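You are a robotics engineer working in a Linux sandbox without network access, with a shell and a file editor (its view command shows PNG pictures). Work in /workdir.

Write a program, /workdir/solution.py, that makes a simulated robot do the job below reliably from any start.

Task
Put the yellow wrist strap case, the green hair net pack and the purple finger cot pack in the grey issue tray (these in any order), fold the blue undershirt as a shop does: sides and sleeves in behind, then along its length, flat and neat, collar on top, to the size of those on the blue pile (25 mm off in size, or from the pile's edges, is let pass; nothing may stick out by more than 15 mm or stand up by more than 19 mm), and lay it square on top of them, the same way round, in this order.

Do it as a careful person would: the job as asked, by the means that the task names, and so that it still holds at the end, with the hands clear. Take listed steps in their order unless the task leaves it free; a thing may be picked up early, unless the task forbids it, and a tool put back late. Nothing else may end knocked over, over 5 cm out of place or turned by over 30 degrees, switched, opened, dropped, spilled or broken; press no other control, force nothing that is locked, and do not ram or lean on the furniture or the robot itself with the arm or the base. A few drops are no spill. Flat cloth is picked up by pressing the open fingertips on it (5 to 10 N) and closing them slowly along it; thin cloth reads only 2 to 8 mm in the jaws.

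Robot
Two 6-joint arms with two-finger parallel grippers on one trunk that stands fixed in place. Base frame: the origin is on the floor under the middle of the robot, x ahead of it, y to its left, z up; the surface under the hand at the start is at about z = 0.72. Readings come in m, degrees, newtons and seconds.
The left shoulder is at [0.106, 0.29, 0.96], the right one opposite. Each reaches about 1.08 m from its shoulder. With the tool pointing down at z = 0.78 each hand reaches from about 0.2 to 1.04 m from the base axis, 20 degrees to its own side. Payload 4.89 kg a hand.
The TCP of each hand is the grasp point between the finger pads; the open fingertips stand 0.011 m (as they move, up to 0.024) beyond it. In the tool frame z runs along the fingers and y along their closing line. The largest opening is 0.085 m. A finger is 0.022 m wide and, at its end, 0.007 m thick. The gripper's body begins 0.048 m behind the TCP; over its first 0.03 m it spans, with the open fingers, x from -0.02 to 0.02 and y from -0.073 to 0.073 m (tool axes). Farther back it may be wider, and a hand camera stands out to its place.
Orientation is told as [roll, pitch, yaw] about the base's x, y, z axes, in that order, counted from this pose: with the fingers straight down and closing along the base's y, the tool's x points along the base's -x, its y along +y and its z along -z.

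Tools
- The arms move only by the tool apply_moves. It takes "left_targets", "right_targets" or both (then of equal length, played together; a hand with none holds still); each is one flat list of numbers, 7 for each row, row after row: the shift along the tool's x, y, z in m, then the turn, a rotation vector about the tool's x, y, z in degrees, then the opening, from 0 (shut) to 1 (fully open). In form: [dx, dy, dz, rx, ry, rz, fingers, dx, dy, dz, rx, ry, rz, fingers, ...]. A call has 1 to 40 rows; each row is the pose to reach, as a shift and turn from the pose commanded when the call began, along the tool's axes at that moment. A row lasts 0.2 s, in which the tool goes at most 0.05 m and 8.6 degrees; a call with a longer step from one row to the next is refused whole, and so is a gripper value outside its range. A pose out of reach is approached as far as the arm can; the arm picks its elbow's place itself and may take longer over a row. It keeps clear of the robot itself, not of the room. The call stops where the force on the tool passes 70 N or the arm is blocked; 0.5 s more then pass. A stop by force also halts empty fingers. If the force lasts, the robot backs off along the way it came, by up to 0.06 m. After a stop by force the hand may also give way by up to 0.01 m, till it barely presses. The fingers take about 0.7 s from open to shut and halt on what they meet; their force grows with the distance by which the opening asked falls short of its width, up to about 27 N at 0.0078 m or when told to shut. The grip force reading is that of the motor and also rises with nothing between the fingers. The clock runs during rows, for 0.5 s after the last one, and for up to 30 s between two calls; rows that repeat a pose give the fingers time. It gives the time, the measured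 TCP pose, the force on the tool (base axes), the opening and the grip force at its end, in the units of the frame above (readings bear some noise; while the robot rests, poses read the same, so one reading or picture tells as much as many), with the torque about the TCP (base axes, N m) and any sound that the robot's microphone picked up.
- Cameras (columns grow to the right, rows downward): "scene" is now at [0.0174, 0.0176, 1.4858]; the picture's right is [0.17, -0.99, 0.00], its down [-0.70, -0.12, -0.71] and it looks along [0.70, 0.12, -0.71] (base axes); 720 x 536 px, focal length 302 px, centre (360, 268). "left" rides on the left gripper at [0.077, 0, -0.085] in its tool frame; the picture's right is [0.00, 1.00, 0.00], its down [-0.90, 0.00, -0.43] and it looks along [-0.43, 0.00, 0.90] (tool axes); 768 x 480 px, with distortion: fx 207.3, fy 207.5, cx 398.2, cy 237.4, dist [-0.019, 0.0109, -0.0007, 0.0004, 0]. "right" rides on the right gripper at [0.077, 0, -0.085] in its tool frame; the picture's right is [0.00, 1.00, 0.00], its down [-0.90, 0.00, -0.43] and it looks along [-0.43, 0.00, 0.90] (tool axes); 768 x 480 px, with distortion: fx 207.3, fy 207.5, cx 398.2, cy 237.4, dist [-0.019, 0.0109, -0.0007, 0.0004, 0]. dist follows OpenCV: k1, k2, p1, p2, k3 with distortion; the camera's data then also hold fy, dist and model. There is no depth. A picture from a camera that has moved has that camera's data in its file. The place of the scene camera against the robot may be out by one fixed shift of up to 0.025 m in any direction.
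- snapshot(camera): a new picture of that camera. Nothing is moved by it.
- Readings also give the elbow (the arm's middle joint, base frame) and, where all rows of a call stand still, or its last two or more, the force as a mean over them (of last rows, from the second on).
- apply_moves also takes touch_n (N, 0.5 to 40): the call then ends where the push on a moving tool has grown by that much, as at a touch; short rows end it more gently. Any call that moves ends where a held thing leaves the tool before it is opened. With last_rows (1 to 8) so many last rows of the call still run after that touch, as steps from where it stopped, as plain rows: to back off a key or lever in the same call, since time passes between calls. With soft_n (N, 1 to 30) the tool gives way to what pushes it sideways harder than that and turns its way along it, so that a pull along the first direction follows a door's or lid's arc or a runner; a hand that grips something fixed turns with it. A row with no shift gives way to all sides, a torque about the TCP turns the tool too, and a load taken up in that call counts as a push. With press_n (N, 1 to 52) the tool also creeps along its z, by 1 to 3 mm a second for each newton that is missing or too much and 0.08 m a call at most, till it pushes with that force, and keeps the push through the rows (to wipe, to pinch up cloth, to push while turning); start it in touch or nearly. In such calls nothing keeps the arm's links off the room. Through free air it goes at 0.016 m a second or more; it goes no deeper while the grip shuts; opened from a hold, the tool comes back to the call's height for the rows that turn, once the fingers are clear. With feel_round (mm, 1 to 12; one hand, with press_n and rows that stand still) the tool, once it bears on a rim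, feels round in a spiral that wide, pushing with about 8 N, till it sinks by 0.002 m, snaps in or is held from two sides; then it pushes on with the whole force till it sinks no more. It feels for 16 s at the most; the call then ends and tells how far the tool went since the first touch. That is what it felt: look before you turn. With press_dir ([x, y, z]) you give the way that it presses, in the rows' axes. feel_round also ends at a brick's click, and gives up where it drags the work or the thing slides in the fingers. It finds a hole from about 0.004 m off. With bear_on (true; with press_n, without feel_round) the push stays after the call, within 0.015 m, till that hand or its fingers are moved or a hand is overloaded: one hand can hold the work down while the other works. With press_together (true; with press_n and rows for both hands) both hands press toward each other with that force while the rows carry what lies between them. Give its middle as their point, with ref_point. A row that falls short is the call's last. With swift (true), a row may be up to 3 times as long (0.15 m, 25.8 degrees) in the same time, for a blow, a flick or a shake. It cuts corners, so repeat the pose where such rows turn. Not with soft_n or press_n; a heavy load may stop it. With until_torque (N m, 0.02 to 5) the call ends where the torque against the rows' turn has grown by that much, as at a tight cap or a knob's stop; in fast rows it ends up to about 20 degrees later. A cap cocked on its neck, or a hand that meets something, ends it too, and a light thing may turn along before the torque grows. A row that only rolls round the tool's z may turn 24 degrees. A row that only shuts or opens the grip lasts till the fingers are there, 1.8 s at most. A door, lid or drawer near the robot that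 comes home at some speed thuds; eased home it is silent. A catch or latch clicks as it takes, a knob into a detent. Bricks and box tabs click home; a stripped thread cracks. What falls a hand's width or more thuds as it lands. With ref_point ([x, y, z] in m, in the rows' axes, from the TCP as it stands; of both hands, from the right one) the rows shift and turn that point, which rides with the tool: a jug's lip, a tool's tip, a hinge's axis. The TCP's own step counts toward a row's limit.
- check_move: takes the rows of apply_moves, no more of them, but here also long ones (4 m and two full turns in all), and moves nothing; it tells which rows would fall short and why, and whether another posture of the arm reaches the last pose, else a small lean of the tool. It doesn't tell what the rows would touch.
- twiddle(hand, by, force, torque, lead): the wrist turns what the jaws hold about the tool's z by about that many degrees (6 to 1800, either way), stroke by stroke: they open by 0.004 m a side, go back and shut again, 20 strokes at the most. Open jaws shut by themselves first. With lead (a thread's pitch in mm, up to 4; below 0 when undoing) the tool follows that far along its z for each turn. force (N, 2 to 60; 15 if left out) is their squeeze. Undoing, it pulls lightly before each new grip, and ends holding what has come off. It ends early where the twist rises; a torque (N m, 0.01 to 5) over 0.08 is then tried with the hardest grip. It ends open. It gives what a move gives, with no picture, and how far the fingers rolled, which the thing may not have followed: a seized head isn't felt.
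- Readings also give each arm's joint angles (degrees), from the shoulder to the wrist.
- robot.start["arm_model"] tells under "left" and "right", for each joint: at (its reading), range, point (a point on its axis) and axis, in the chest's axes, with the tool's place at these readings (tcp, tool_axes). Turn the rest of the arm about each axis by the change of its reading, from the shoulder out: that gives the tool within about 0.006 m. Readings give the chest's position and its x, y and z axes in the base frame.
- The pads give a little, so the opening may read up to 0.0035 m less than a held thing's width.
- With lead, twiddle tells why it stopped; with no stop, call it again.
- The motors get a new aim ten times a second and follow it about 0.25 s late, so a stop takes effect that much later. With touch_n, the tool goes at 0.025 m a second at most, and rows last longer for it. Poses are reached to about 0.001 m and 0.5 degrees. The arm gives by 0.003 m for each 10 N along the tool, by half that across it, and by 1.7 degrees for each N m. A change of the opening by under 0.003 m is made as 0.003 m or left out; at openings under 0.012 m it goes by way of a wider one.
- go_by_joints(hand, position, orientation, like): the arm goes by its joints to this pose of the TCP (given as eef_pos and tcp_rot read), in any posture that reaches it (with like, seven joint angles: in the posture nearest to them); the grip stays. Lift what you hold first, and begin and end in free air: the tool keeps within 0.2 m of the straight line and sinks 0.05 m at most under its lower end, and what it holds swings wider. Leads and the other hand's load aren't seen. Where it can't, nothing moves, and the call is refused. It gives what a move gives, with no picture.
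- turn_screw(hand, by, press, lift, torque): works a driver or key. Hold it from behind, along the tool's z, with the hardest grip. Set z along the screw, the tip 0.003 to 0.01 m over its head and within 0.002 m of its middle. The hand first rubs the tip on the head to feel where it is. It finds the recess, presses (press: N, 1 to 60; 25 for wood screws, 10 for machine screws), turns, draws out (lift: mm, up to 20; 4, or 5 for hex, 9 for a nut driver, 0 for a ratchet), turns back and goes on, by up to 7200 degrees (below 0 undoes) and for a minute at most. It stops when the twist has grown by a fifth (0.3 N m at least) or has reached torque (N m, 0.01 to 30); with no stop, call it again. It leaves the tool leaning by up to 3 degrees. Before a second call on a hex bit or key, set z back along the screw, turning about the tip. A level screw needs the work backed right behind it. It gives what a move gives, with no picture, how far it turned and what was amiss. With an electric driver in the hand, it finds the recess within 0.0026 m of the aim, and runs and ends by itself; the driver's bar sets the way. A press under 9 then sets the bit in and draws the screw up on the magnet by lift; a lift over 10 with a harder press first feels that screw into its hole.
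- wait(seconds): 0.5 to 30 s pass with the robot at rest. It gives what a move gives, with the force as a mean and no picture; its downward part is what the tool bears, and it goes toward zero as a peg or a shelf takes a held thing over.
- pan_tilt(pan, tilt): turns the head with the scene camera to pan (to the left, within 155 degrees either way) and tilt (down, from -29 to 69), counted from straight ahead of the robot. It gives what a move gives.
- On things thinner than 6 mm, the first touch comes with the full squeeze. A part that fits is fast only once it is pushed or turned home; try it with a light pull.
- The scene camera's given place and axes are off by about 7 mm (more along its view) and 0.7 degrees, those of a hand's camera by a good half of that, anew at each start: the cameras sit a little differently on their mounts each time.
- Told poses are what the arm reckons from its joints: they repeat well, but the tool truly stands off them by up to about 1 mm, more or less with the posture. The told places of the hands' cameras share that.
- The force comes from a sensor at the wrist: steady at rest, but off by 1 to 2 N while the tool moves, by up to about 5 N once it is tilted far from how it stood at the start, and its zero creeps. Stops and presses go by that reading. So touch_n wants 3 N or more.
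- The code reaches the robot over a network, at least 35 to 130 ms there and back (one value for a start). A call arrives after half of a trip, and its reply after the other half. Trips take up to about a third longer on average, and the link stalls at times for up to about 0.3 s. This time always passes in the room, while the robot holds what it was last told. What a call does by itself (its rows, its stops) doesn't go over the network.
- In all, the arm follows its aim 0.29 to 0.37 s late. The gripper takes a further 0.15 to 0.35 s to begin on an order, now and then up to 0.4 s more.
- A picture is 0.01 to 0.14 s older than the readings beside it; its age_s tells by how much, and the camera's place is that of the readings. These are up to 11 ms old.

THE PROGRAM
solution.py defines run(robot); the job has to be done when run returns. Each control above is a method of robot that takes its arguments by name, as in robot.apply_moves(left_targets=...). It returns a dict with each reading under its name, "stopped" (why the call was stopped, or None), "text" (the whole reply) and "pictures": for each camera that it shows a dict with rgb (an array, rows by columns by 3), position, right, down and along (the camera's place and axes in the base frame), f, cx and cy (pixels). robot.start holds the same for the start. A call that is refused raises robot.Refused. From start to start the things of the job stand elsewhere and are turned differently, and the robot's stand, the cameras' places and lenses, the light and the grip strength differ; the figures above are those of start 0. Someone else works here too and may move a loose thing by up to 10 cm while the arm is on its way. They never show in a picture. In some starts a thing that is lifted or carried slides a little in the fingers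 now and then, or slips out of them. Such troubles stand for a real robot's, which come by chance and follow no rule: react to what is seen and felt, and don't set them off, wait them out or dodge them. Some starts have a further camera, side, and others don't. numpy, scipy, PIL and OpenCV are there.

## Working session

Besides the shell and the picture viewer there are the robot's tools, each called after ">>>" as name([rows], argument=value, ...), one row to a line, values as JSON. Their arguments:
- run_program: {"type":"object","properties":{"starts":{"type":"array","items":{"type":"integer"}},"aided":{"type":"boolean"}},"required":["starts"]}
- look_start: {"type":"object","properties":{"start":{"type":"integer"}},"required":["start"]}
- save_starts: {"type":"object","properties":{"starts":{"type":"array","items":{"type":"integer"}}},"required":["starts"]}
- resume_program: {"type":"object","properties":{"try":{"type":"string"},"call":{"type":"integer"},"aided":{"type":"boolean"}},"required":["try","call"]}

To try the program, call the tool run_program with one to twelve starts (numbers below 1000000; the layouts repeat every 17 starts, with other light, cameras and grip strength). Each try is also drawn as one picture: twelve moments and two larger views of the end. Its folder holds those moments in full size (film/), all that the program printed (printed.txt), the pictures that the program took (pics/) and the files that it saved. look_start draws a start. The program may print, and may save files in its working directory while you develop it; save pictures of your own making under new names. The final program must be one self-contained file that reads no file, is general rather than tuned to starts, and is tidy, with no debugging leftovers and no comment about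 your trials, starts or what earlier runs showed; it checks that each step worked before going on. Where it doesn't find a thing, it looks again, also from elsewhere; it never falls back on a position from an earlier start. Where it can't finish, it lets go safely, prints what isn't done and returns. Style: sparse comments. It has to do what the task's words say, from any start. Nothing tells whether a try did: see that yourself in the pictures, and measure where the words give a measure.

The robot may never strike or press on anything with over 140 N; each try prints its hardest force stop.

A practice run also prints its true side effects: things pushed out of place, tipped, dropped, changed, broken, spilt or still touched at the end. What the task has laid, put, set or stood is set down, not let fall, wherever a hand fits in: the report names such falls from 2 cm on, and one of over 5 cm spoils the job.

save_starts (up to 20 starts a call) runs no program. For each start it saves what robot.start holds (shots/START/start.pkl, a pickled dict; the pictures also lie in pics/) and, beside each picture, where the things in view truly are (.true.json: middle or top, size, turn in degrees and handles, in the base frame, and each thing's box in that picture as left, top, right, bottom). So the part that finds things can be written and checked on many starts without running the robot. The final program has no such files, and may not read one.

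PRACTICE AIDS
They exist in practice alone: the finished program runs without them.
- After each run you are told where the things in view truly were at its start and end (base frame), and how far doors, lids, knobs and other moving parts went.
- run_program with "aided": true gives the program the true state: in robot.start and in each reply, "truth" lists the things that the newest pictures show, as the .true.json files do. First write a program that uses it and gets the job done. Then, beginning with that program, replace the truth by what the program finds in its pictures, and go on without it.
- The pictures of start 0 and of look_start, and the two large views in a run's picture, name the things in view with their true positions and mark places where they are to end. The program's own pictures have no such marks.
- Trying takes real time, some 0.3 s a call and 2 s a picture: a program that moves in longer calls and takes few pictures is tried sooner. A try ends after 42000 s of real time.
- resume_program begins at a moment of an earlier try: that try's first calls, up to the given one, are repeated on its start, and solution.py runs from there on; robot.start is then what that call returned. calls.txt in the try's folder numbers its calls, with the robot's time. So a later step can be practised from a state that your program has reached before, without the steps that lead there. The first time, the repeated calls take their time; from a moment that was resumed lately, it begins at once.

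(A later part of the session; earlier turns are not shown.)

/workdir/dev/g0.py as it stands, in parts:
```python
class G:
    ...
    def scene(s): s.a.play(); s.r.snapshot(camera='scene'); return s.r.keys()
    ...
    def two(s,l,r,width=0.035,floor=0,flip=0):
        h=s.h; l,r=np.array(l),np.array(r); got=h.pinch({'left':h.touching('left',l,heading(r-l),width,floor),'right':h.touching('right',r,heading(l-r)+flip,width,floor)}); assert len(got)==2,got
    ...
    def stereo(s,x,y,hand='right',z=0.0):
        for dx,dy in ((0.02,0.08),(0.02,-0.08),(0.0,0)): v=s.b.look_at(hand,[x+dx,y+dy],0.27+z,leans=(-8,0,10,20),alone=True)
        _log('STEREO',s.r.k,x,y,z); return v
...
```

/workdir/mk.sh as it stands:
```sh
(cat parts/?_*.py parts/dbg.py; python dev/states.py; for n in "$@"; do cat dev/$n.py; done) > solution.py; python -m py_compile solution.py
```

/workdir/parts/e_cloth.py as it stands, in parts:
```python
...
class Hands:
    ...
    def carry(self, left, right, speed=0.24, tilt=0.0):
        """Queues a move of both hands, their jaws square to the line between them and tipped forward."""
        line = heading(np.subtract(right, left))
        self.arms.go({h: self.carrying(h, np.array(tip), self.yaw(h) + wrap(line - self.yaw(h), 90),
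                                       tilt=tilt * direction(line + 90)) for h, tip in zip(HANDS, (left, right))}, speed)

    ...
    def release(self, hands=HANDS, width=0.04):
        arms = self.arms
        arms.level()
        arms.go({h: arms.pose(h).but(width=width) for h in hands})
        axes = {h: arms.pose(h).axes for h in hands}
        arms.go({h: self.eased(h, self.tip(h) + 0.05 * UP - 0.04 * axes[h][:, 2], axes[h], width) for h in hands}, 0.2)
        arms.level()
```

```bash
cd /workdir && cat parts/b_see.py
```

```text
# ---------------------------------------------------------------- pictures

# Ranges of ln(B/R) and of ln(G/sqrt(RB)) after white balance.
HUES = {
    "blue": ((0.25, 1.3), (-0.16, 0.2)),
    "yellow": ((-9.0, -0.55), (0.05, 9.0)),
    "green": ((-0.4, 9.0), (0.24, 9.0)),
    "purple": ((0.0, 9.0), (-9.0, -0.22)),
}
PACKS = ("yellow", "green", "purple")
PACK_HEIGHT, TRAY_HEIGHT, TRAY_FLOOR = 0.028, 0.035, 0.004
CUBE = np.array([[x, y, z] for z in (1, -1) for x, y in ((-1, 1), (-1, -1), (1, -1), (1, 1))], float)
BALL = np.vstack([CUBE / 3 ** 0.5, np.eye(3), -np.eye(3)]) * 1.2


def disc(radius):
    return cv2.getStructuringElement(cv2.MORPH_ELLIPSE, (2 * radius + 1,) * 2)


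def grown(mask, radius):
    return cv2.dilate(mask.astype(np.uint8), disc(radius)) > 0


def opened(mask, radius):
    return cv2.morphologyEx(mask.astype(np.uint8), cv2.MORPH_OPEN, disc(radius)) > 0


def blobs(mask, least):
    """The connected parts of at least that many pixels, the largest first."""
    count, labels, stats, _ = cv2.connectedComponentsWithStats(mask.astype(np.uint8))
    order = sorted(range(1, count), key=lambda i: -stats[i, cv2.CC_STAT_AREA])
    return [labels == i for i in order if stats[i, cv2.CC_STAT_AREA] >= least]


def border(mask):
    contours, _ = cv2.findContours(mask.astype(np.uint8), cv2.RETR_EXTERNAL, cv2.CHAIN_APPROX_NONE)
    return max(contours, key=cv2.contourArea)[:, 0]


def hull(points):
    return points[cv2.convexHull(points.astype(np.float32), returnPoints=False)[:, 0]]


def outside(polygon, points):
    """How far the points lie outside a convex, counter-clockwise polygon."""
    sides = np.roll(polygon, -1, axis=0) - polygon
    normals = sides[:, ::-1] * [1, -1] / np.linalg.norm(sides, axis=1, keepdims=True).clip(1e-9)
    return (points @ normals.T - (polygon * normals).sum(axis=1)).max(axis=-1)


class Box:
    """Stands on the table; its length runs along the heading `yaw`."""

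    def __init__(self, x, y, yaw, length, width, height):
        self.xy, self.yaw, self.length, self.width, self.height = np.array([x, y]), yaw, length, width, height

    @classmethod
    def around(cls, points, height):
        (x, y), (a, b), yaw = cv2.minAreaRect((points * 1000).astype(np.float32))
        return cls(x / 1000, y / 1000, wrap(yaw + 90 * (b > a), 180), max(a, b) / 1000, min(a, b) / 1000, height)

    def point(self, along, aside):
        return self.xy + along * direction(self.yaw) + aside * direction(self.yaw + 90)

    def corners(self):
        return np.array([self.point(a * self.length / 2, b * self.width / 2) for a, b, _ in CUBE[:4]])

    def outside(self, points):
        return outside(self.corners(), np.asarray(points)[..., :2])

    def shadow(self, eye):
        """What the box hides of the table from that eye."""
        foot = self.corners()
        return hull(np.vstack([foot, eye[:2] + (foot - eye[:2]) * eye[2] / (eye[2] - self.height)]))


class Camera:
    """A picture and the place it was taken from; `shift` corrects that place along the camera's axes."""

    def __init__(self, arms, name, picture, shift=(0.0, 0.0, 0.0)):
        self.arms, self.name, self.picture = arms, name, picture
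        self.rgb = cv2.GaussianBlur(np.float32(picture["rgb"]), (0, 0), 0.6) + 2
        self.axes = np.array([picture[k] for k in ("right", "down", "along")]) @ arms.frame
        self.eye = arms.local(picture["position"]) + shift @ self.axes

    def project(self, points):
        c = self.picture
        q = (points - np.float32(self.eye)) @ np.float32(self.axes.T)
        x, y = (np.clip(q[..., i] / q[..., 2].clip(0.003), -6, 6) for i in (0, 1))
        k1, k2, p1, p2, k3 = [0.0] * 5 if c.get("dist") is None else c["dist"]
        r = np.minimum(x * x + y * y, 6)
        x, y = x * k + 2 * p1 * x * y + p2 * (r + 2 * x * x), y * k + 2 * p2 * x * y + p1 * (r + 2 * y * y)
        return np.stack([c["f"] * x + c["cx"], (c.get("fy") or c["f"]) * y + c["cy"]], -1).astype(np.float32)

    def mount_error(self):
        """The shift that makes the outline of the hand's own open fingertips fit its picture."""
        pose = self.arms.measured(self.name)
        half, tip = pose.width / 2, tip_drop(TOOL_DOWN, pose.width)
        pad = np.array([[0.011, half + 0.007, tip], [0.011, half, tip], [-0.011, half, tip],
                        [-0.011, half, tip - 0.035]])
        rim = np.linspace(pad[:-1], pad[1:], 8, axis=1)[:, 1:-1]
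        rim = pose.p + np.vstack([rim, rim * [1, -1, 1]]) @ pose.axes.T
        sides = self.project(rim[:, -1]) - self.project(rim[:, 0])
        normals = np.array([across(unit(v)) * (1 if i < 3 else -1) for i, v in enumerate(sides)])
        slope = np.dstack(np.gradient(cv2.GaussianBlur(np.sqrt(self.rgb.max(axis=2)), (0, 0), 1.2))[::-1])
        best = np.zeros(3)
        for step in (0.0015, 0.0003):
            shifts = best + np.mgrid[-7:8, -7:8, -7:8].reshape(3, -1).T * step
            pixels = self.project(rim.reshape(-1, 3) - (shifts @ self.axes)[:, None])
            rise = cv2.remap(slope, pixels, None, cv2.INTER_LINEAR) * np.repeat(normals, rim.shape[1], axis=0)
            best = shifts[rise.sum(axis=(1, 2)).argmax()]
        return best

    def robot_mask(self):
        mask = np.zeros(self.rgb.shape[:2], np.uint8)
        solids = []
        for hand in HANDS:
            pose = self.arms.measured(hand)
            half, tip = pose.width / 2, tip_drop(TOOL_DOWN, pose.width)
            slack = 0.0 if hand == self.name else 0.008 if self.name in HANDS else 0.03
            for side in (1, -1):
                for middle, size in (([0, half + 0.005, tip - 0.019], [0.0125, 0.007, 0.021]),
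                                     ([0, half + 0.011, tip - 0.027], [0.011, 0.008, 0.02]),
                                     ([0, half + 0.018, tip - 0.056], [0.018, 0.017, 0.019]),
                                     ([0, half * 0.7 + 0.022, tip - 0.08], [0.02, 0.03, 0.016]),
                                     ([0, 0.015, -0.08], [0.034, 0.025, 0.012])):
                    corners = np.multiply(middle, [1, side, 1]) + CUBE * np.add(size, slack)
                    solids.append(pose.p + corners @ pose.axes.T)
            balls = self.arms.balls(hand, pose)
            for ball in [] if balls is None else balls[:60 if hand == self.name else 90]:
                solids.append(ball[:3] + BALL * (ball[3] + slack))
        for solid in solids:
            if (solid.mean(axis=0) - self.eye) @ self.axes[2] > 0.01:
                cv2.fillConvexPoly(mask, hull(self.project(solid)).astype(np.int32), 1)
        return mask


class View:
    """A picture, redrawn as a map of the table."""

    def __init__(self, camera, x=(-0.1, 0.76), y=(-1.0, 0.8), step=0.002):
        self.camera, self.eye, self.step = camera, camera.eye, step
        self.corner = np.array([x[0], y[0]])
        self.grid = np.stack(np.meshgrid(np.arange(*x, step), np.arange(*y, step)), -1).astype(np.float32)
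        pixels = camera.project(np.insert(self.grid, 2, 0.0, axis=2))
        self.seen = cv2.remap(1 - camera.robot_mask(), pixels, None, cv2.INTER_NEAREST) > 0
        rgb = cv2.remap(camera.rgb, pixels, None, cv2.INTER_LINEAR, borderMode=cv2.BORDER_REPLICATE)
        bright = rgb[::4, ::4][self.seen[::4, ::4]]
        if len(bright) < 100:
            raise Trouble(f"the {camera.name} camera does not see the table")
        bright = bright[bright.min(axis=1) >= np.percentile(bright.min(axis=1), 65)]
        self.rgb = rgb / np.median(bright, axis=0)
        red, green, blue = cv2.split(np.log(cv2.GaussianBlur(self.rgb, (0, 0), 0.7)))
        self.cool, self.verdant = blue - red, green - (red + blue) / 2
        self.light = self.rgb.mean(axis=2)

    def mask(self, colour):
        (a, b), (c, d) = HUES[colour]
        return self.seen & (a < self.cool) & (self.cool < b) & (c < self.verdant) & (self.verdant < d) & (self.light > 0.1)

    def sample(self, image, points):
        cells = (np.asarray(points) - self.corner) / self.step
        return ndimage.map_coordinates(np.float32(image), np.moveaxis(cells[..., ::-1], -1, 0), order=1)

    def behind(self, xy, height):
        """Where on the map a point at that height shows."""
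        return self.eye[:2] + (xy - self.eye[:2]) / (1 - height / self.eye[2])

    def before(self, xy, height):
        return self.eye[:2] + (xy - self.eye[:2]) * (1 - height / self.eye[2])

    def outline(self, mask):
        """The mask's border on the table, and where it is a true edge of the thing."""
        cells = border(mask)
        return self.corner + cells * self.step, ~grown(~self.seen, 2)[cells[:, 1], cells[:, 0]]

    def covered_by(self, box, margin):
        return outside(box.shadow(self.eye), self.grid) < margin

    def fit_box(self, mask, height, like=None):
        """The box whose outline the mask shows, and the misfit; `like` fixes its size."""
        solid = cv2.fillConvexPoly(np.zeros(mask.shape, np.uint8), hull(np.argwhere(mask)[:, ::-1]), 1)
        points, true = self.outline((solid > 0) & self.seen)
        if true.mean() < (0.5 if like else 0.85):
            return None, math.inf
        guess = Box.around(self.before(points, height / 2), height)
        size = [like.length, like.width] if like else []

        def misfit(values):
            return outside(Box(*values, *size, height).shadow(self.eye), points[true][::2]) + self.step / 2

        fit = min((optimize.least_squares(misfit, start, loss="soft_l1", f_scale=0.002,
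                                          x_scale=[1, 1, 1000, 1, 1][:len(start)], max_nfev=30)
                   for start in ([*guess.xy, guess.yaw + spin, guess.length, guess.width][:5 - len(size)]
                                 for spin in (0, 45, 90, -45))), key=lambda fit: fit.cost)
        return Box.around(Box(*fit.x, *size, height).corners(), height), float(np.abs(fit.fun).mean())

    def sharpen(self, box, image, reach):
        """Moves each side of the box's top to where the image rises most steeply outward."""
        offsets, fits = np.arange(-reach, reach, 0.0005), []
        for yaw in box.yaw + np.arange(-5, 5.1, 0.5):
            strength, ends = 0.0, []
            for k, (size, span) in enumerate([(box.length, box.width), (box.width, box.length)] * 2):
                normal = direction(yaw + 90 * k)
                side = box.xy + np.linspace(-0.4, 0.4, 25)[:, None] * span * across(normal)
                points = self.behind(side + (size / 2 + offsets)[:, None, None] * normal, box.height)
                rise = ndimage.gaussian_filter1d(self.sample(image, points), 2, axis=0, order=1)
                rise = (rise * (self.sample(self.seen, points).min(axis=0) > 0.5)).mean(axis=1) - 1e-6 * np.abs(offsets)
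                strength += rise.max()
                ends.append(size / 2 + offsets[rise.argmax()])
            xy = box.xy + (direction(yaw) * (ends[0] - ends[2]) + direction(yaw + 90) * (ends[1] - ends[3])) / 2
            fits.append((strength, Box(*xy, yaw, ends[0] + ends[2], ends[1] + ends[3], box.height)))
        return max(fits, key=lambda fit: fit[0])[1]


def find_edge(view, headings):
    """A table's edge: its strength, the heading of its inward normal and its offset along that."""
    things = grown(opened(view.mask("blue"), 2), 8)
    level = cv2.GaussianBlur(np.where(view.seen & ~things, view.rgb.min(axis=2), np.nan), (0, 0), 1.2)
    slope = np.nan_to_num(np.stack(np.gradient(level)[::-1], -1))
    strong = np.linalg.norm(slope, axis=2) > 0.006
    points, slope = view.grid[strong], slope[strong]
    best = (0.0, None, None)
    for angle in headings:
        depth, rise = points @ direction(angle), slope @ direction(angle)
        votes = ndimage.gaussian_filter1d(np.histogram(depth, 2000, (-1, 1), weights=rise)[0], 3)
        best = max(best, (votes.max(), angle, votes.argmax() / 1000 - 0.9995), key=lambda b: b[0])
    return best


def find_pack(view, colour):
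    mask = view.mask(colour) & (view.grid[..., 0] > (0.007 if colour == "green" else -0.05))
    for blob in blobs(grown(mask, 2), 0.0008 / view.step ** 2)[:3]:
        box, misfit = view.fit_box(blob & mask, PACK_HEIGHT)
        if misfit < 0.003 and 0.055 < box.length < 0.11 and 0.018 < box.width < 0.068:
            return box
    return None


def find_tray(view, like=None):
    table = cv2.medianBlur(np.uint8(np.where(view.seen & (view.grid[..., 0] > 0), view.light, 1).clip(0, 2) * 120), 151)
    dark = view.seen & (view.light * 120 < 0.6 * table) & (view.grid[..., 0] > 0.01)
    for colour in HUES:
        dark &= ~grown(opened(view.mask(colour), 2), 8 if colour == "blue" else 2) & ~view.mask(colour)
    dark = opened(dark, 1)
    for blob in blobs(grown(dark, 3), 1500)[:5]:
        box, misfit = view.fit_box(blob & dark, TRAY_HEIGHT, like)
        if misfit < 0.006 and 0.17 < box.length < 0.26 and 0.11 < box.width < 0.18:
            return view.sharpen(box, np.log(np.minimum(view.rgb.max(axis=2), 0.85)), 0.02)
    return None


def find_pile(view, height):
    """The pile's top shirt, headed toward its collar."""
    fits = [view.fit_box(grown(blob, 4) & view.mask("blue"), height)
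            for blob in blobs(opened(ndimage.binary_fill_holes(view.mask("blue")), 8), 10000)]
    box, misfit = min(fits + [(None, math.inf)], key=lambda fit: fit[1])
    if misfit > 0.004:
        return None
    rough = np.abs(ndimage.gaussian_laplace(view.light, 1.5))
    patch = np.mgrid[0.012:0.06:0.002, -0.06:0.06:0.002].reshape(2, -1).T
    ends = np.array([[box.point(end * (box.length / 2 - a), b) for a, b in patch] for end in (1, -1)])
    marks = view.sample(rough, view.behind(ends, height)).mean(axis=1)
    box.yaw = wrap(box.yaw + 180 * marks.argmax())
    return box
```

```bash
cd /workdir && cat parts/d_bench.py
```

```text
# ---------------------------------------------------------------- the bench

LOOK_LEANS = (10, -5, 20, 30, 40, 50)


class Bench:
    """Finds the table, the tray and the pile, and points the cameras."""

    def __init__(self, robot):
        self.robot, self.arms = robot, Arms(robot)
        self.shift = {h: Camera(self.arms, h, robot.start["pictures"][h]).mount_error() for h in HANDS}
        self.left_end = self.tray = self.pile = None

    def look(self, name, **window):
        picture = self.robot.snapshot(camera=name)["pictures"][name]
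        return View(Camera(self.arms, name, picture, self.shift.get(name, np.zeros(3))), **window)

    def vantage(self, hand, xy, height=0.44, leans=LOOK_LEANS, other=None):
        """A pose from which the hand's camera has xy in the part of its picture that is free of fingers."""
        arms = self.arms
        for lean in leans:
            for yaw in (0, arms.bearing(hand, xy)):
                axes = tool(yaw, lean)
                eye = at(xy - direction(yaw) * height * math.tan(math.radians(lean + 10)), height)
                pose = Pose(eye - axes @ [0.077, 0, -0.085], axes, JAW)
                if arms.gap({hand: pose, OTHER[hand]: other or arms.pose(OTHER[hand])}) > 0.03:
                    return pose
        raise Trouble(f"the {hand} camera cannot be brought to look at {np.round(xy, 2)}")

    def look_at(self, hand, xy, height=0.44, leans=LOOK_LEANS, alone=False, **window):
        """Looks with a hand's camera; with `alone`, the other hand goes out of the way."""
        goals = {OTHER[hand]: self.resting(OTHER[hand])} if alone else {}
        goals[hand] = self.vantage(hand, np.array(xy), height, leans, goals.get(OTHER[hand]))
        self.arms.travel(goals)
        self.arms.level(1)
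        self.arms.play()
        return self.look(hand, **window)

    def resting(self, hand):
        base = self.arms.base[hand][:2]
        way = np.array([0.1, self.left_end - (0.25 if hand == "left" else 1.15)]) - base
        xy = base + unit(way) * np.clip(norm(way), 0.45, 0.55)
        return Pose(at(xy, 0.33), tool(heading(way), 10), JAW)

    def find_table(self):
        arms = self.arms
        for name in ("right", "left", "scene"):
            view = self.look(name, x=(-0.1, 1.1), y=(-0.9, 0.7))
            strength, angle, depth = find_edge(view, np.arange(-70, 70, 0.5))
            if strength > 12:
                break
        else:
            raise Trouble("the table's edge is not to be seen")
        arms.set_frame(arms.origin + at(direction(angle) * depth, 0), turn(UP, angle))
        for name in ("right", "scene", "left"):
            strength, _, offset = find_edge(self.look(name, x=(0.0, 0.6), y=(0.2, 0.9)), [-90])
            if strength > 3.5:
                self.left_end, arms.wall = -offset, 0.04 - offset
                return
        raise Trouble("the table's left end is not to be seen")

    def find_pile(self):
        arms = self.arms
        arms.travel({"left": self.resting("left")})
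        for xy in ([0.3, self.left_end - 1.0], [0.4, self.left_end - 1.1], [0.35, self.left_end - 0.8]):
            pile = find_pile(self.look_at("right", xy, 0.55), 0.05)
            if pile:
                break
        else:
            raise Trouble("the pile is not to be seen")
        axes = tool(arms.bearing("right", pile.xy))
        arms.travel({"right": Pose(at(pile.point(-0.05, 0), 0.12), axes, 0.03)})
        arms.play()
        arms.move("right", by=-0.09 * UP, speed=0.2)
        arms.play(touch_n=3)
        height = arms.measured("right").p[2] - tip_drop(axes, 0.03)
        arms.move("right", by=0.06 * UP)
        for eye_height in (0.44, 0.55):
            self.pile = find_pile(self.look_at("right", pile.xy + [0.06, 0], eye_height), height)
            if self.pile:
                return
        raise Trouble("the pile cannot be measured")


# ---------------------------------------------------------------- packs

class Packs:
    """Puts the three packs in the tray."""

    def __init__(self, bench):
        self.bench, self.arms = bench, bench.arms
        self.area = np.array([0.28, bench.left_end - 0.27])
        self.hand = min(HANDS, key=lambda h: norm(self.area - self.arms.base[h][:2]))
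        self.found = {}

    def take_stock(self):
        """Finds the tray and the packs that are not in it."""
        bench, tray, stowed, self.found = self.bench, None, set(), {}
        for offset, height in (([0, 0], 0.46), ([0.15, 0], 0.36), ([-0.1, 0], 0.33), ([0.05, -0.15], 0.4)):
            view = bench.look_at(self.hand, self.area + offset, height, y=(bench.left_end - 0.8, bench.left_end))
            tray = find_tray(view) or tray
            for colour in set(PACKS) - stowed:
                if tray and (view.mask(colour) & (tray.outside(view.before(view.grid, 0.03)) < -0.008)).sum() > 60:
                    stowed.add(colour)
                pack = find_pack(view, colour)
                if pack and tray and tray.outside(pack.corners()).max() > 0.01:
                    self.found[colour] = pack
            missing = [colour + " pack" for colour in PACKS if colour not in stowed | set(self.found)]
            if not missing:
                bench.tray = tray
                return
        raise Trouble("not to be seen: " + (", ".join(missing) if tray else "the tray"))

    def stow(self):
        bench, other = self.bench, OTHER[self.hand]
        self.arms.travel({other: bench.vantage(other, self.area - [0, 0.45]) if other == "right" else bench.resting(other)})
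        for _ in range(9):
            self.take_stock()
            xy = bench.tray.xy
            bench.tray = find_tray(bench.look_at(self.hand, xy, 0.3, y=xy[1] + SPAN * 0.25)) or bench.tray
            if not self.found:
                self.arms.travel({self.hand: bench.resting(self.hand)})
                return
            self.carry(max(self.found, key=lambda colour: self.room(colour)))
        raise Trouble("the packs do not stay in the tray")

    def room(self, colour):
        """Free space for the fingers beside a pack."""
        pack = self.found[colour]
        others = [box for name, box in self.found.items() if name != colour]
        sides = [pack.point(a, b) for a in SPAN * 0.015 for b in SPAN * pack.width / 2]
        return min(np.abs(box.outside(sides)).min() for box in others + [self.bench.tray])

    def slot(self, colour, tray):
        """Two packs lie side by side in the tray's near half, the widest one behind them."""
        far = np.sign(direction(tray.yaw) @ (tray.xy - self.arms.base[self.hand][:2]))
        along, aside = {"yellow": (0.047, 0.0), "green": (-0.049, 0.0262), "purple": (-0.049, -0.0312)}[colour]
        return tray.point(far * along, far * aside)

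    @staticmethod
    def hold(xy, yaw, lean, width):
        axes = tool(yaw, lean)
        return Pose(at(xy, 0.019) - 0.012 * axes[:, 2], axes, width)

    def plan(self, colour):
        """The grip's yaw at the pack and at the tray, and its lean."""
        arms, hand, pack, tray = self.arms, self.hand, self.found[colour], self.bench.tray
        for lean in (0, 12, 22, -25, -35, -45):
            options = []
            for pick in (pack.yaw, pack.yaw + 180):
                for place in (tray.yaw, tray.yaw + 180):
                    poses = [self.hold(pack.xy, pick, lean, JAW), self.hold(self.slot(colour, tray), place, lean, JAW)]
                    rolls = [arms.roll(hand, pose) for pose in poses]
                    if all(arms.reaches(hand, pose.but(by=UP * z)) for pose in poses for z in (-0.01, 0.1)):
                        options.append((abs(rolls[0] - rolls[1]) + abs(rolls[0]) / 2, pick, place, lean))
            if options:
                return min(options)[1:]
        raise Trouble(f"the {colour} pack or its place in the tray is out of reach")

    def pick(self, colour):
        arms, hand = self.arms, self.hand
        for _ in range(3):
            pack, (yaw, place, lean) = self.found[colour], self.plan(colour)
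            pose = self.hold(pack.xy, yaw, lean, JAW)
            arms.travel({hand: pose.but(by=-0.085 * pose.axes[:, 2])})
            arms.level(1)
            arms.play()
            view = self.bench.look(hand, x=pack.xy[0] + SPAN * 0.17, y=pack.xy[1] + SPAN * 0.17, step=0.001)
            seen = find_pack(view, colour)
            if not seen:
                return None
            self.found[colour] = seen
            if norm(seen.xy - pack.xy) < 0.015 and abs(wrap(seen.yaw - yaw, 180)) < 12:
                break
        else:
            return None
        opening = min(JAW, seen.width + 2 * np.clip(self.room(colour) - 0.014, 0.005, 0.012))
        pose = self.hold(seen.xy, yaw + wrap(seen.yaw - yaw, 180), lean, opening)
        arms.go({hand: pose.but(by=0.028 * UP)}, 0.2, rows=3)
        arms.play()
        arms.go({hand: pose}, 0.2)
        if not arms.play(touch_n=6):
            arms.move(hand, width=seen.width - 0.008)
            arms.move(hand, rows=1)
            arms.play()
            if self.holding():
                return place, lean
        self.let_go(opening)
        return None

    def holding(self):
        return self.arms.width(self.hand) > self.arms.pose(self.hand).width + 0.0015

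    def let_go(self, opening):
        self.arms.move(self.hand, width=opening)
        self.arms.move(self.hand, rows=1)
        self.arms.move(self.hand, by=0.06 * UP, speed=0.15)
        self.arms.play()

    def carry(self, colour):
        arms, hand, bench = self.arms, self.hand, self.bench
        grip = self.pick(colour)
        if not grip:
            return
        origin, opening = arms.pose(hand), arms.width(hand) + 0.007
        goal = self.hold(self.slot(colour, bench.tray), *grip, origin.width).but(by=TRAY_FLOOR * UP)
        arms.move(hand, by=0.046 * UP, speed=0.15)
        for place in (goal, origin):
            arms.move(hand, rows=1)
            arms.go({hand: place.but(at(place.p, origin.p[2] + 0.046))}, 0.24)
            arms.play()
            if not self.holding():
                break
            if place is goal and self.tray_moved():
                continue
            arms.go({hand: place.but(by=0.005 * UP)}, 0.2)
            if not arms.play(touch_n=3):
                arms.go({hand: place})
                break
            if place is origin or arms.pose(hand).p[2] < place.p[2] + 0.02:
                arms.move(hand, by=-0.003 * UP)
                break
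            arms.move(hand, at(place.p, origin.p[2] + 0.046))
        self.let_go(opening)

    def tray_moved(self):
        """Whether the other hand's camera sees bare table where the tray's floor should be."""
        tray = self.bench.tray
        view = self.bench.look(OTHER[self.hand], y=(tray.xy[1] - 0.6, tray.xy[1] + 0.2))
        bare = opened(view.seen & (view.light > 0.8), 10)
        return (bare & (tray.outside(view.grid) < -0.005)).sum() * view.step ** 2 > 0.0015
```

```bash
cd /workdir && cat dev/lib.py dev/sh.py dev/st.py dev/both.sh dev/dry.py dev/states.py; python dev/st.py 029_21
```

```text
import glob,pickle,json,time,sys
from mont import mont
exec(''.join(open(f).read() for f in sorted(glob.glob('/workdir/parts/?_*.py'))))
def start(s): return pickle.load(open(f'/workdir/shots/{s}/start.pkl','rb'))
def truth(s): return {t['name']:t for c in ('left','right','scene') for t in json.load(open(f'/workdir/shots/{s}/pics/000_{c}.true.json'))['things']}
def R(st): return type('R',(),{'start':st})
def show(v,polys=(),label='',mask=None,scale=1,pts=()):
    im=(v.rgb*190).clip(0,255).astype(np.uint8)[...,::-1].copy(); im[~v.seen]=im[~v.seen]//2+np.uint8([0,0,50])
    if mask is not None: im[mask&grown(~mask,1)]=(0,255,255)
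    im=cv2.resize(im,None,fx=scale,fy=scale,interpolation=cv2.INTER_AREA if scale<1 else cv2.INTER_CUBIC); c=lambda p:((((np.array(p)-v.corner)/v.step+0.5)*scale-0.5)*8).astype(np.int32)
    for p in polys: cv2.polylines(im,[c(p)],True,(0,0,255),1,cv2.LINE_AA,3)
    for p in pts: cv2.circle(im,tuple(c(p[:2]).tolist()),24,(0,200,0),-1,cv2.LINE_AA,3)
    im=im.transpose(1,0,2)[::-1,::-1].copy()
    for i,l in enumerate(str(label).split('\n')): cv2.putText(im,l,(4,16+16*i),0,0.5,(0,255,255),1)
    return im
exec(open('/workdir/parts/dbg.py').read())
def rundir(r): return sorted(glob.glob(f'/workdir/runs/{r}*'))[-1] if '_' not in str(r) else '/workdir/runs/'+r.replace('_','_start')
def snaps(r): return sorted(glob.glob(rundir(r)+'/v???.pkl'))
def getcam(f):
    if isinstance(f,tuple): f=f'{rundir(f[0])}/v{f[1]:03d}.pkl'
    d=pickle.load(open(f,'rb')); b=restore(Bench.__new__(Bench),R(d['reading']),d); p=dict(d['pic'],rgb=cv2.imread(f[:-3]+'png')[...,::-1])
    c=Camera(b.arms,d['name'],p,b.shift.get(d['name'],np.zeros(3))); c.b=b; c.d=d; c.T={t['name']:t for t in d['truth'] or []}; c.tag=f.split('/')[-2].replace('start','')+' '+f[-7:-4]
    t=c.T.get('blue undershirt'); c.keys=b.arms.local(t['own_corners']+[t['neck']]) if t else []; return c
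"""sh.py run[,run] [first snap] [cols] [scale]: log and pictures"""
from lib import *
import re
def brief(a,b,t):
    out=[]; last=None
    for l in re.sub(a,b,t).split('\n'):
        if l.count('w0.08')==2 and 'STOP' not in l: continue
        if 'snap v' in l:
            if l[18:]==last or len(l)<20: continue
            last=l[18:]
        out.append(l)
    return '\n'.join(out)
ims=[]; A=sys.argv[1:]+['']*4
for r in A[0].split(','):
    txt=open(rundir(r)+'/log.txt').read(); txt=txt.split('STATE')[-1].split('\n',1)[1] if 'STATE' in txt else txt
    if 'q' not in A[1]: print(re.sub(r'STOP .*','STOP',brief(r'\[\d+s t=([\d.]+)\]',r't\1',txt)).replace(', ',',').replace('[0.','[.').replace(',0.',',.').replace('-0.','-.').replace('np.float64',''))
    for k in re.findall(r'snap v(\d+)',txt):
        c=getcam((r,int(k)))
        if any(f'STEREO {int(k)+i} ' in txt for i in (0,1,2)): continue
        if c.name=='scene':
            if 'h' in A[1]: continue
            u=c.project(np.array([0.2,-0.03,0.2])); f=c.picture['f']; im=cv2.getRectSubPix(cv2.resize(np.ascontiguousarray(c.picture['rgb'][...,::-1]),None,fx=400/f,fy=400/f),(500,400),tuple((u*400/f).tolist())); cv2.putText(im,c.tag,(4,16),0,0.5,(0,255,255),1)
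        else:
            if 's' in A[1]: continue
            y=c.b.pile.corners()[:,1].max(); y=y-0.15 if c.eye[1]>y+0.1 else y-0.4; v=View(c,x=(-0.12,0.68),y=(y,y+1.0)); im=show(v,[],c.tag,pts=[v.behind(p[:2],p[2]) for p in c.keys])
        ims.append(im)
mont(ims,'../v/a.png',int(A[2] or 4),scale=float(A[3] or 0.8))
"""st.py run[,run]: height maps of the STEREO sets"""
from lib import *
import re
def heights(cams,x,y,z0,half=0.23):
    g=np.stack(np.meshgrid(np.arange(x+half,x-half,-0.00125),np.arange(y+half,y-half,-0.00125),indexing='ij'),-1).astype(np.float32); zs=np.arange(z0-0.01,z0+0.08,0.002); B=lambda a,s:cv2.GaussianBlur(a,(0,0),s)
    gr=[np.log(np.float32(c.picture['rgb']).mean(2)+2) for c in cams]; ms=[1-c.robot_mask() for c in cams]; S=[]
    for z in zs:
        P=[c.project(np.insert(g,2,z,axis=2)) for c in cams]; I=[cv2.remap(a,p,None,cv2.INTER_CUBIC) for a,p in zip(gr,P)]; I=[B(a,0.8)-B(a,3) for a in I]; I=[a/np.sqrt(B(a*a,3)+1e-6)*cv2.remap(m,p,None,0) for a,m,p in zip(I,ms,P)]
        S.append(B(sum(I[i]*I[j] for i in range(len(I)) for j in range(i)),5))
    S=ndimage.gaussian_filter1d(np.array(S),0.7,axis=0); Z=ndimage.median_filter(zs[S.argmax(0)],9); c=cams[-1]; rgb=cv2.remap(c.rgb,c.project(np.dstack([g,Z])),None,1)
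    return g,Z-z0,rgb,S.max(0)
if __name__=='__main__':
  ims=[]
  for r in sys.argv[1].split(','):
    for k,x,y,z in re.findall(r'STEREO (\S+) (\S+) (\S+) (\S+)',open(rundir(r)+'/log.txt').read()):
        cams=[getcam((r,int(k)-i)) for i in (2,1,0)]; g,Z,rgb,q=heights(cams,float(x),float(y),float(z)); m=ndimage.binary_fill_holes(rgb[...,2]>1.3*rgb[...,0])
        if not float(z): m&=cams[0].b.pile.outside(g)>0.015
        m=~grown(~m,6)&(q>0.7); p=np.percentile(Z[m],[10,50,90,99.5])*1000; im=cv2.applyColorMap(np.uint8((Z/0.06).clip(0,1)*255),cv2.COLORMAP_JET); im[~m]=0; a=np.uint8(rgb.clip(0,255))[...,::-1].copy()
        t=cams[-1].T.get('blue undershirt'); cv2.putText(a,cams[-1].tag+(' top %d'%((t['top_z']-0.72-float(z))*1000) if t else ''),(4,16),0,0.5,(0,0,255),1); cv2.putText(im,'p10,50,90,max %d %d %d %d'%tuple(p),(4,16),0,0.5,(255,255,255),1); ims+=[a,im]
  mont(ims,'../v/a.png',4,scale=1)
cd /workdir/dev; date; python sh.py $1 "$2" ${3:-4} 0.736 && cp ../v/a.png ../v/b.png && python st.py ${4:-$1} 2>/dev/null && python -c "
import cv2,numpy as np
a,b=cv2.imread('../v/a.png'),cv2.imread('../v/b.png'); w=max(a.shape[1],b.shape[1]); cv2.imwrite('../v/a.png',np.vstack([np.pad(i,((0,0),(0,w-i.shape[1]),(0,0))) for i in (b,a)]))"
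"""dry.py run snap: runs solution.py's moves on a kinematic dummy from that snapshot's state"""
import sys,pickle,os,glob,numpy as np,cv2
from scipy.spatial.transform import Rotation as Ro
r,k=sys.argv[1],int(sys.argv[2]); D='/workdir/runs/'+r.replace('_','_start'); d=pickle.load(open(f'{D}/v{k:03d}.pkl','rb')); pics={}
for f in sorted(glob.glob(D+'/v???.pkl')):
    e=pickle.load(open(f,'rb'))
    if int(f[-7:-4])<=k or e['name'] not in pics: pics[e['name']]=dict(e['pic'],rgb=cv2.imread(f[:-3]+'png')[...,::-1])
T=np.diag([-1.,1,-1])
class Dummy:
    class Refused(Exception): pass
    def __init__(s): s.start=s.l=dict(d['reading'],truth=d['truth'],stopped=None,pictures=pics)
    def snapshot(s,camera): return dict(s.l,pictures={camera:pics.get(camera) or pics['scene']})
    def pan_tilt(s,**k): return s.l
    def apply_moves(s,**kw):
        l=dict(s.l)
        for h in ('left','right'):
            if h+'_targets' in kw:
                q=np.array(kw[h+'_targets'][-7:]); n=len(kw[h+'_targets'])//7; A=Ro.from_euler('xyz',l[h+'_tcp_rot'],degrees=True).as_matrix()@T
                l[h+'_eef_pos']=l[h+'_eef_pos']+A@q[:3]; l[h+'_tcp_rot']=Ro.from_matrix(A@Ro.from_rotvec(q[3:6],degrees=True).as_matrix()@T).as_euler('xyz',degrees=True)
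                l[h+'_gripper_width']=round(max(q[6]*0.085,0.004),4); l[h+'_wrist_force']=np.array([0,0,8.])
        l['time_s']=round(l['time_s']+0.5+0.2*n,1); s.l=l; return l
os.chdir('/tmp'); os.system('rm -f log.txt'); g={}; exec(open('/workdir/solution.py').read(),g); g['run'](Dummy()); print(open('log.txt').read()[-int((sys.argv+[300])[3]):])
import glob,pickle,os
S={}
for r in sorted(glob.glob('/workdir/runs/*')):
    if int(r.split('/')[-1][:3])<15 or not os.path.exists(r+'/log.txt'): continue
    L=[l for l in open(r+'/log.txt') if l.startswith('STATE')]
    if not L: continue
    st=eval(L[-1][6:])
    for f in glob.glob(r+'/v???.pkl'): S[round(pickle.load(open(f,'rb'))['pic']['f'],3)]=st
print('STATES =',S)
```

View /workdir/v/a.png

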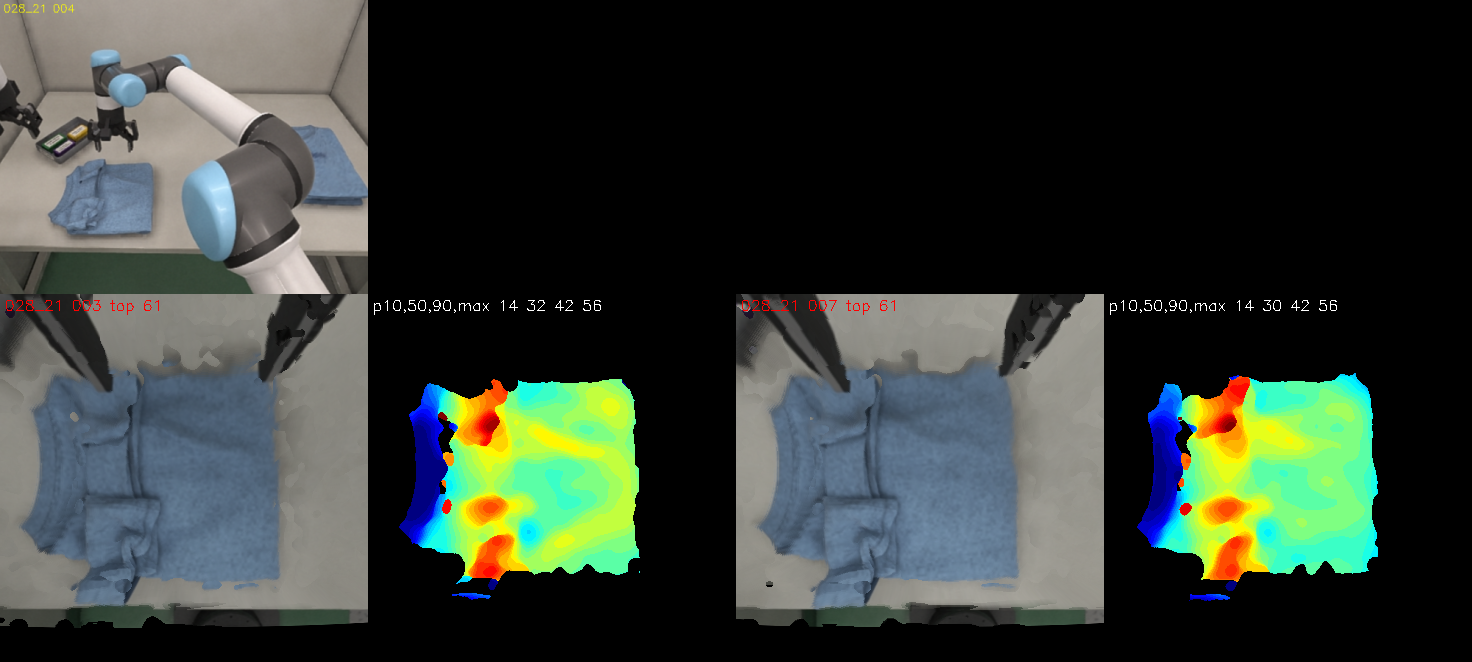

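View /workdir/start0/pics/000_scene.png

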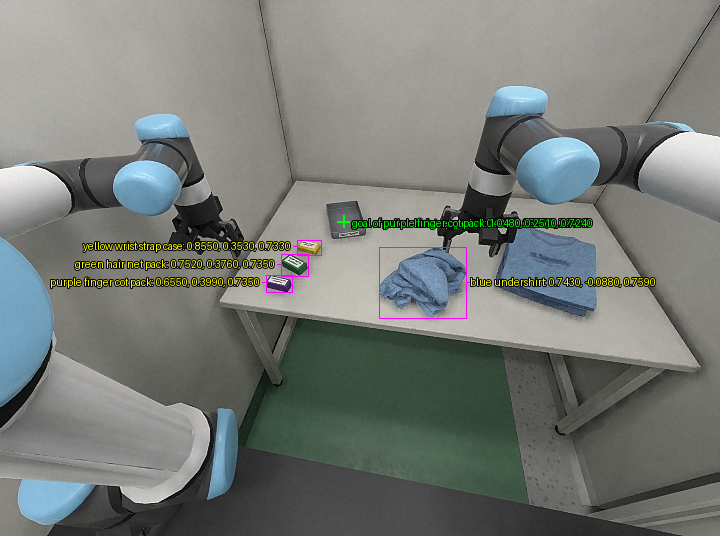

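```bash
cd /workdir/dev && sed -i "s#'../v/a.png'#'/workdir/v/a.png'#" sh.py st.py z.py && python st.py 029_21; cat ../runs/029_start21/log.txt | cut -c1-220; cat mont.py z.py
```

```text
#1 [95s t=166.4] 39 |l [0.101,0.37,0.331] F[0.7,-0.5,-0.5] w0.0851 |r [0.238,0.111,0.176] F[0.6,-0.5,-0.2] w0.0851 
  snap v001 right [[0.097, -0.249, 0.005], [0.182, -0.314, 0.016], [0.092, 0.218, 0.001], [0.255, 0.172, 0.005], [0.168, 0.331, 0.002]] top 0.75
#2 [97s t=167.9] 3 |l [0.102,0.37,0.331] F[0.7,0.1,-0.4] w0.0851 |r [0.237,-0.05,0.175] F[0.4,0.9,0.4] w0.0851 
  snap v002 right [[0.097, -0.249, 0.005], [0.182, -0.314, 0.016], [0.092, 0.218, 0.001], [0.255, 0.172, 0.005], [0.168, 0.331, 0.002]] top 0.75
#3 [99s t=169.1] 2 |l [0.101,0.37,0.331] F[0.5,-0.2,-0.3] w0.0851 |r [0.217,0.032,0.175] F[0.2,-0.7,0.4] w0.0851 
  snap v003 right [[0.097, -0.249, 0.005], [0.182, -0.314, 0.016], [0.092, 0.218, 0.001], [0.255, 0.172, 0.005], [0.168, 0.331, 0.002]] top 0.75
STEREO 3 0.16 0.03 0.0
0.01600000000000007 0.05399999999999999 0.31799999999999995
gaps [0.19, 0.11, 0.06, 0.01, 0.01, 0.01, 0.01, 0.01] ('left', array([0.089, 0.016, 0.094]), array([ 0., -0., -1.]), True, -27) ('right', array([0.283, 0.016, 0.094]), array([-0., -0., -1.]), True, 23)
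FAIL run:911 run:1001 two:961 pinch:832 _spyplay:917 play:246 <run_path>.Trouble: a move is out of reach or brings the arms too close together
import cv2,numpy as np,sys,glob
def mont(fs,out,cols=4,crop=None,scale=1.0):
    ims=[]
    for f in fs:
        im=cv2.imread(f) if isinstance(f,str) else f
        if crop: im=im[crop[1]:crop[3],crop[0]:crop[2]]
        im=cv2.resize(im,None,fx=scale,fy=scale,interpolation=cv2.INTER_CUBIC if scale>1 else cv2.INTER_AREA)
        if isinstance(f,str): cv2.putText(im,f.split('/')[-1][:-4],(4,16),0,0.55,(0,0,255),1)
        ims.append(im)
    H=max(i.shape[0] for i in ims); W=max(i.shape[1] for i in ims); rows=-(-len(ims)//cols)
    o=np.zeros((rows*H,min(cols,len(ims))*W,3),np.uint8)
    for k,i in enumerate(ims): o[k//cols*H:k//cols*H+i.shape[0],k%cols*W:k%cols*W+i.shape[1]]=i
    cv2.imwrite(out,o)
"""z.py run snap x0 x1 y0 y1 [step] ...: zoomed maps"""
from lib import *
ims=[]
for a in ' '.join(sys.argv[1:]).split('/'):
    a=a.split(); c=getcam((a[0],int(a[1]))); f=list(map(float,a[2:]))+[0.001]; v=View(c,x=f[0:2],y=f[2:4],step=f[4]); v.rgb=(v.rgb-0.2)*1.5; ims.append(show(v,[],c.tag,pts=[v.behind(p[:2],p[2]) for p in c.keys]))
mont(ims,'/workdir/v/a.png',2,scale=1)
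```

View /workdir/v/a.png

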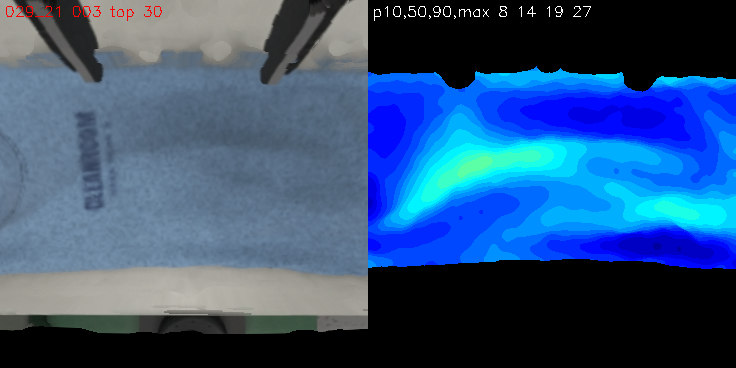

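```bash
cd /workdir && cat > dev/f3.py <<'E'
@logged
def run(robot):
    g=G(robot); h=g.h; a=g.a
    yc,x0,x1=0.012,0.054+0.024,0.318-0.024
    g.two([x0,yc],[x1,yc],0.075,flip=180)
    L=lambda y,z,tilt=0,sp=0.2: h.carry([x0-0.002,y,z],[x1+0.002,y,z],sp,tilt)
    L(0.13,0.16); g.scene(); L(0.2,0.275); g.scene(); L(0.05,0.25,0,0.4); g.scene(); L(-0.1,0.16,0,0.3); g.scene(); L(-0.24,0.03,10); h.release(width=0.04); g.stereo(0.14,-0.08)
E
sh mk.sh g0 f3 && python dev/dry.py 029_21 3 600
```

```text
FAIL run:911 run:998 __init__:926 begin:907 snapshot:12 KeyError: 'scene'
```

>>> resume_program(try="029_start21", call=112, aided=true)

```text
start 21: the program ran to its end; ended at 183 s after 11 calls; force stops 0; side effects: undershirt is still touched; picture: runs/030_start21/film.png
truly, at the start (base frame, m): yellow wrist strap case middle [0.678, 0.432, 0.733], turned -84.0 degrees; tray top [0.888, 0.401, 0.724], turned -123.0 degrees; green hair net pack middle [0.568, 0.374, 0.735], turned -91.0 degrees; purple finger cot pack middle [0.488, 0.367, 0.735], turned 80.0 degrees; blue undershirt middle [0.69, -0.026, 0.759], its own corners (two of the hem, then the upper outer ends) [[0.561, 0.005, 0.722], [0.642, -0.012, 0.722], [0.684, -0.096, 0.721], [0.598, 0.086, 0.721]], the middle of its top edge [0.811, -0.023, 0.722], 14% lying open; grey issue tray middle [0.888, 0.401, 0.737], turned -123.0 degrees
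truly, at the end (base frame, m): yellow wrist strap case middle [0.922, 0.375, 0.737], turned -33.0 degrees; tray top [0.888, 0.4, 0.724], turned -123.0 degrees; green hair net pack middle [0.858, 0.448, 0.739], turned -33.0 degrees; purple finger cot pack middle [0.828, 0.399, 0.739], turned 146.0 degrees; blue undershirt middle [0.651, -0.034, 0.78], its own corners (two of the hem, then the upper outer ends) [[0.574, 0.03, 0.738], [0.655, 0.041, 0.721], [0.621, 0.04, 0.739], [0.666, -0.007, 0.736]], the middle of its top edge [0.631, 0.106, 0.722], 19% lying open; folded blue undershirt middle [0.786, -0.487, 0.769], turned -92.0 degrees; folded blue undershirt middle [0.803, -0.488, 0.749], turned -91.0 degrees; folded blue undershirt middle [0.797, -0.486, 0.729], turned -93.0 degrees
wall 12:24:55
```

```bash
cd /workdir && sh dev/both.sh 030_21
```

```text
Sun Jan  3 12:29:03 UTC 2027
#1 t172.7 8 |l [.08,.012,.017] F[-.4,.6,7.6] w0.0764 |r [.295,.012,.018] F[.0,.9,8.0] w0.0775 
#2 t174.7 3 |l [.08,.011,.027] F[1.3,-.8,6.0] w0.0051 |r [.295,.011,.029] F[-.3,-2.5,9.5] w0.0087 
#3 t176.4 5 |l [.076,.13,.184] F[.4,.2,-.3] w0.004 |r [.295,.13,.184] F[.2,-.1,.0] w0.0072 
  snap v001 scene [[.111,-.008,.004],[.197,-.067,.016],[.092,.187,.001],[.253,.157,.023],[.17,.305,.002]] top 0.909
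#4 t178.8 4 |l [.077,.2,.299] F[.8,-.4,-.9] w0.004 |r [.289,.195,.297] F[-1.7,-1.1,-1.1] w0.0072 
  snap v002 scene [[.106,.174,.031],[.194,.129,.002],[.168,.202,.024],[.215,.213,.096],[.171,.269,.002]] top 1.023
#5 t180.7 2 |l [.077,.051,.276] F[.6,-.3,-.4] w0.004 |r [.295,.049,.273] F[-.5,-.3,.0] w0.0072 
  snap v003 scene [[.115,.053,.021],[.194,.056,.001],[.163,.063,.021],[.21,.058,.069],[.164,.132,.002]] top 1.0
#6 t182.9 3 |l [.077,-.099,.186] F[.4,.0,-.4] w0.004 |r [.295,-.099,.184] F[-.3,-.3,-.2] w0.0072 
  snap v004 scene [[.114,.03,.018],[.195,.041,.001],[.161,.04,.019],[.206,-.007,.016],[.171,.106,.002]] top 0.91
gaps [.01,.01,.01,.01,.01,.01,.01,.01,.01,.03,.08,.13,.19,.2,.12,.12] ('left',array([ 0.076,-.244, 0.054]),array([ 0.  , 0.17,-.98]),True,-47) ('right',array([ 0.296,-.244, 0.054]),array([ 0.  , 0.17,-.98]),True,0)
FAIL run:911 run:1002 stereo:970 look_at:575 _spyplay:917 play:246 <run_path>.Trouble: a move is out of reach or brings the arms too close together
```

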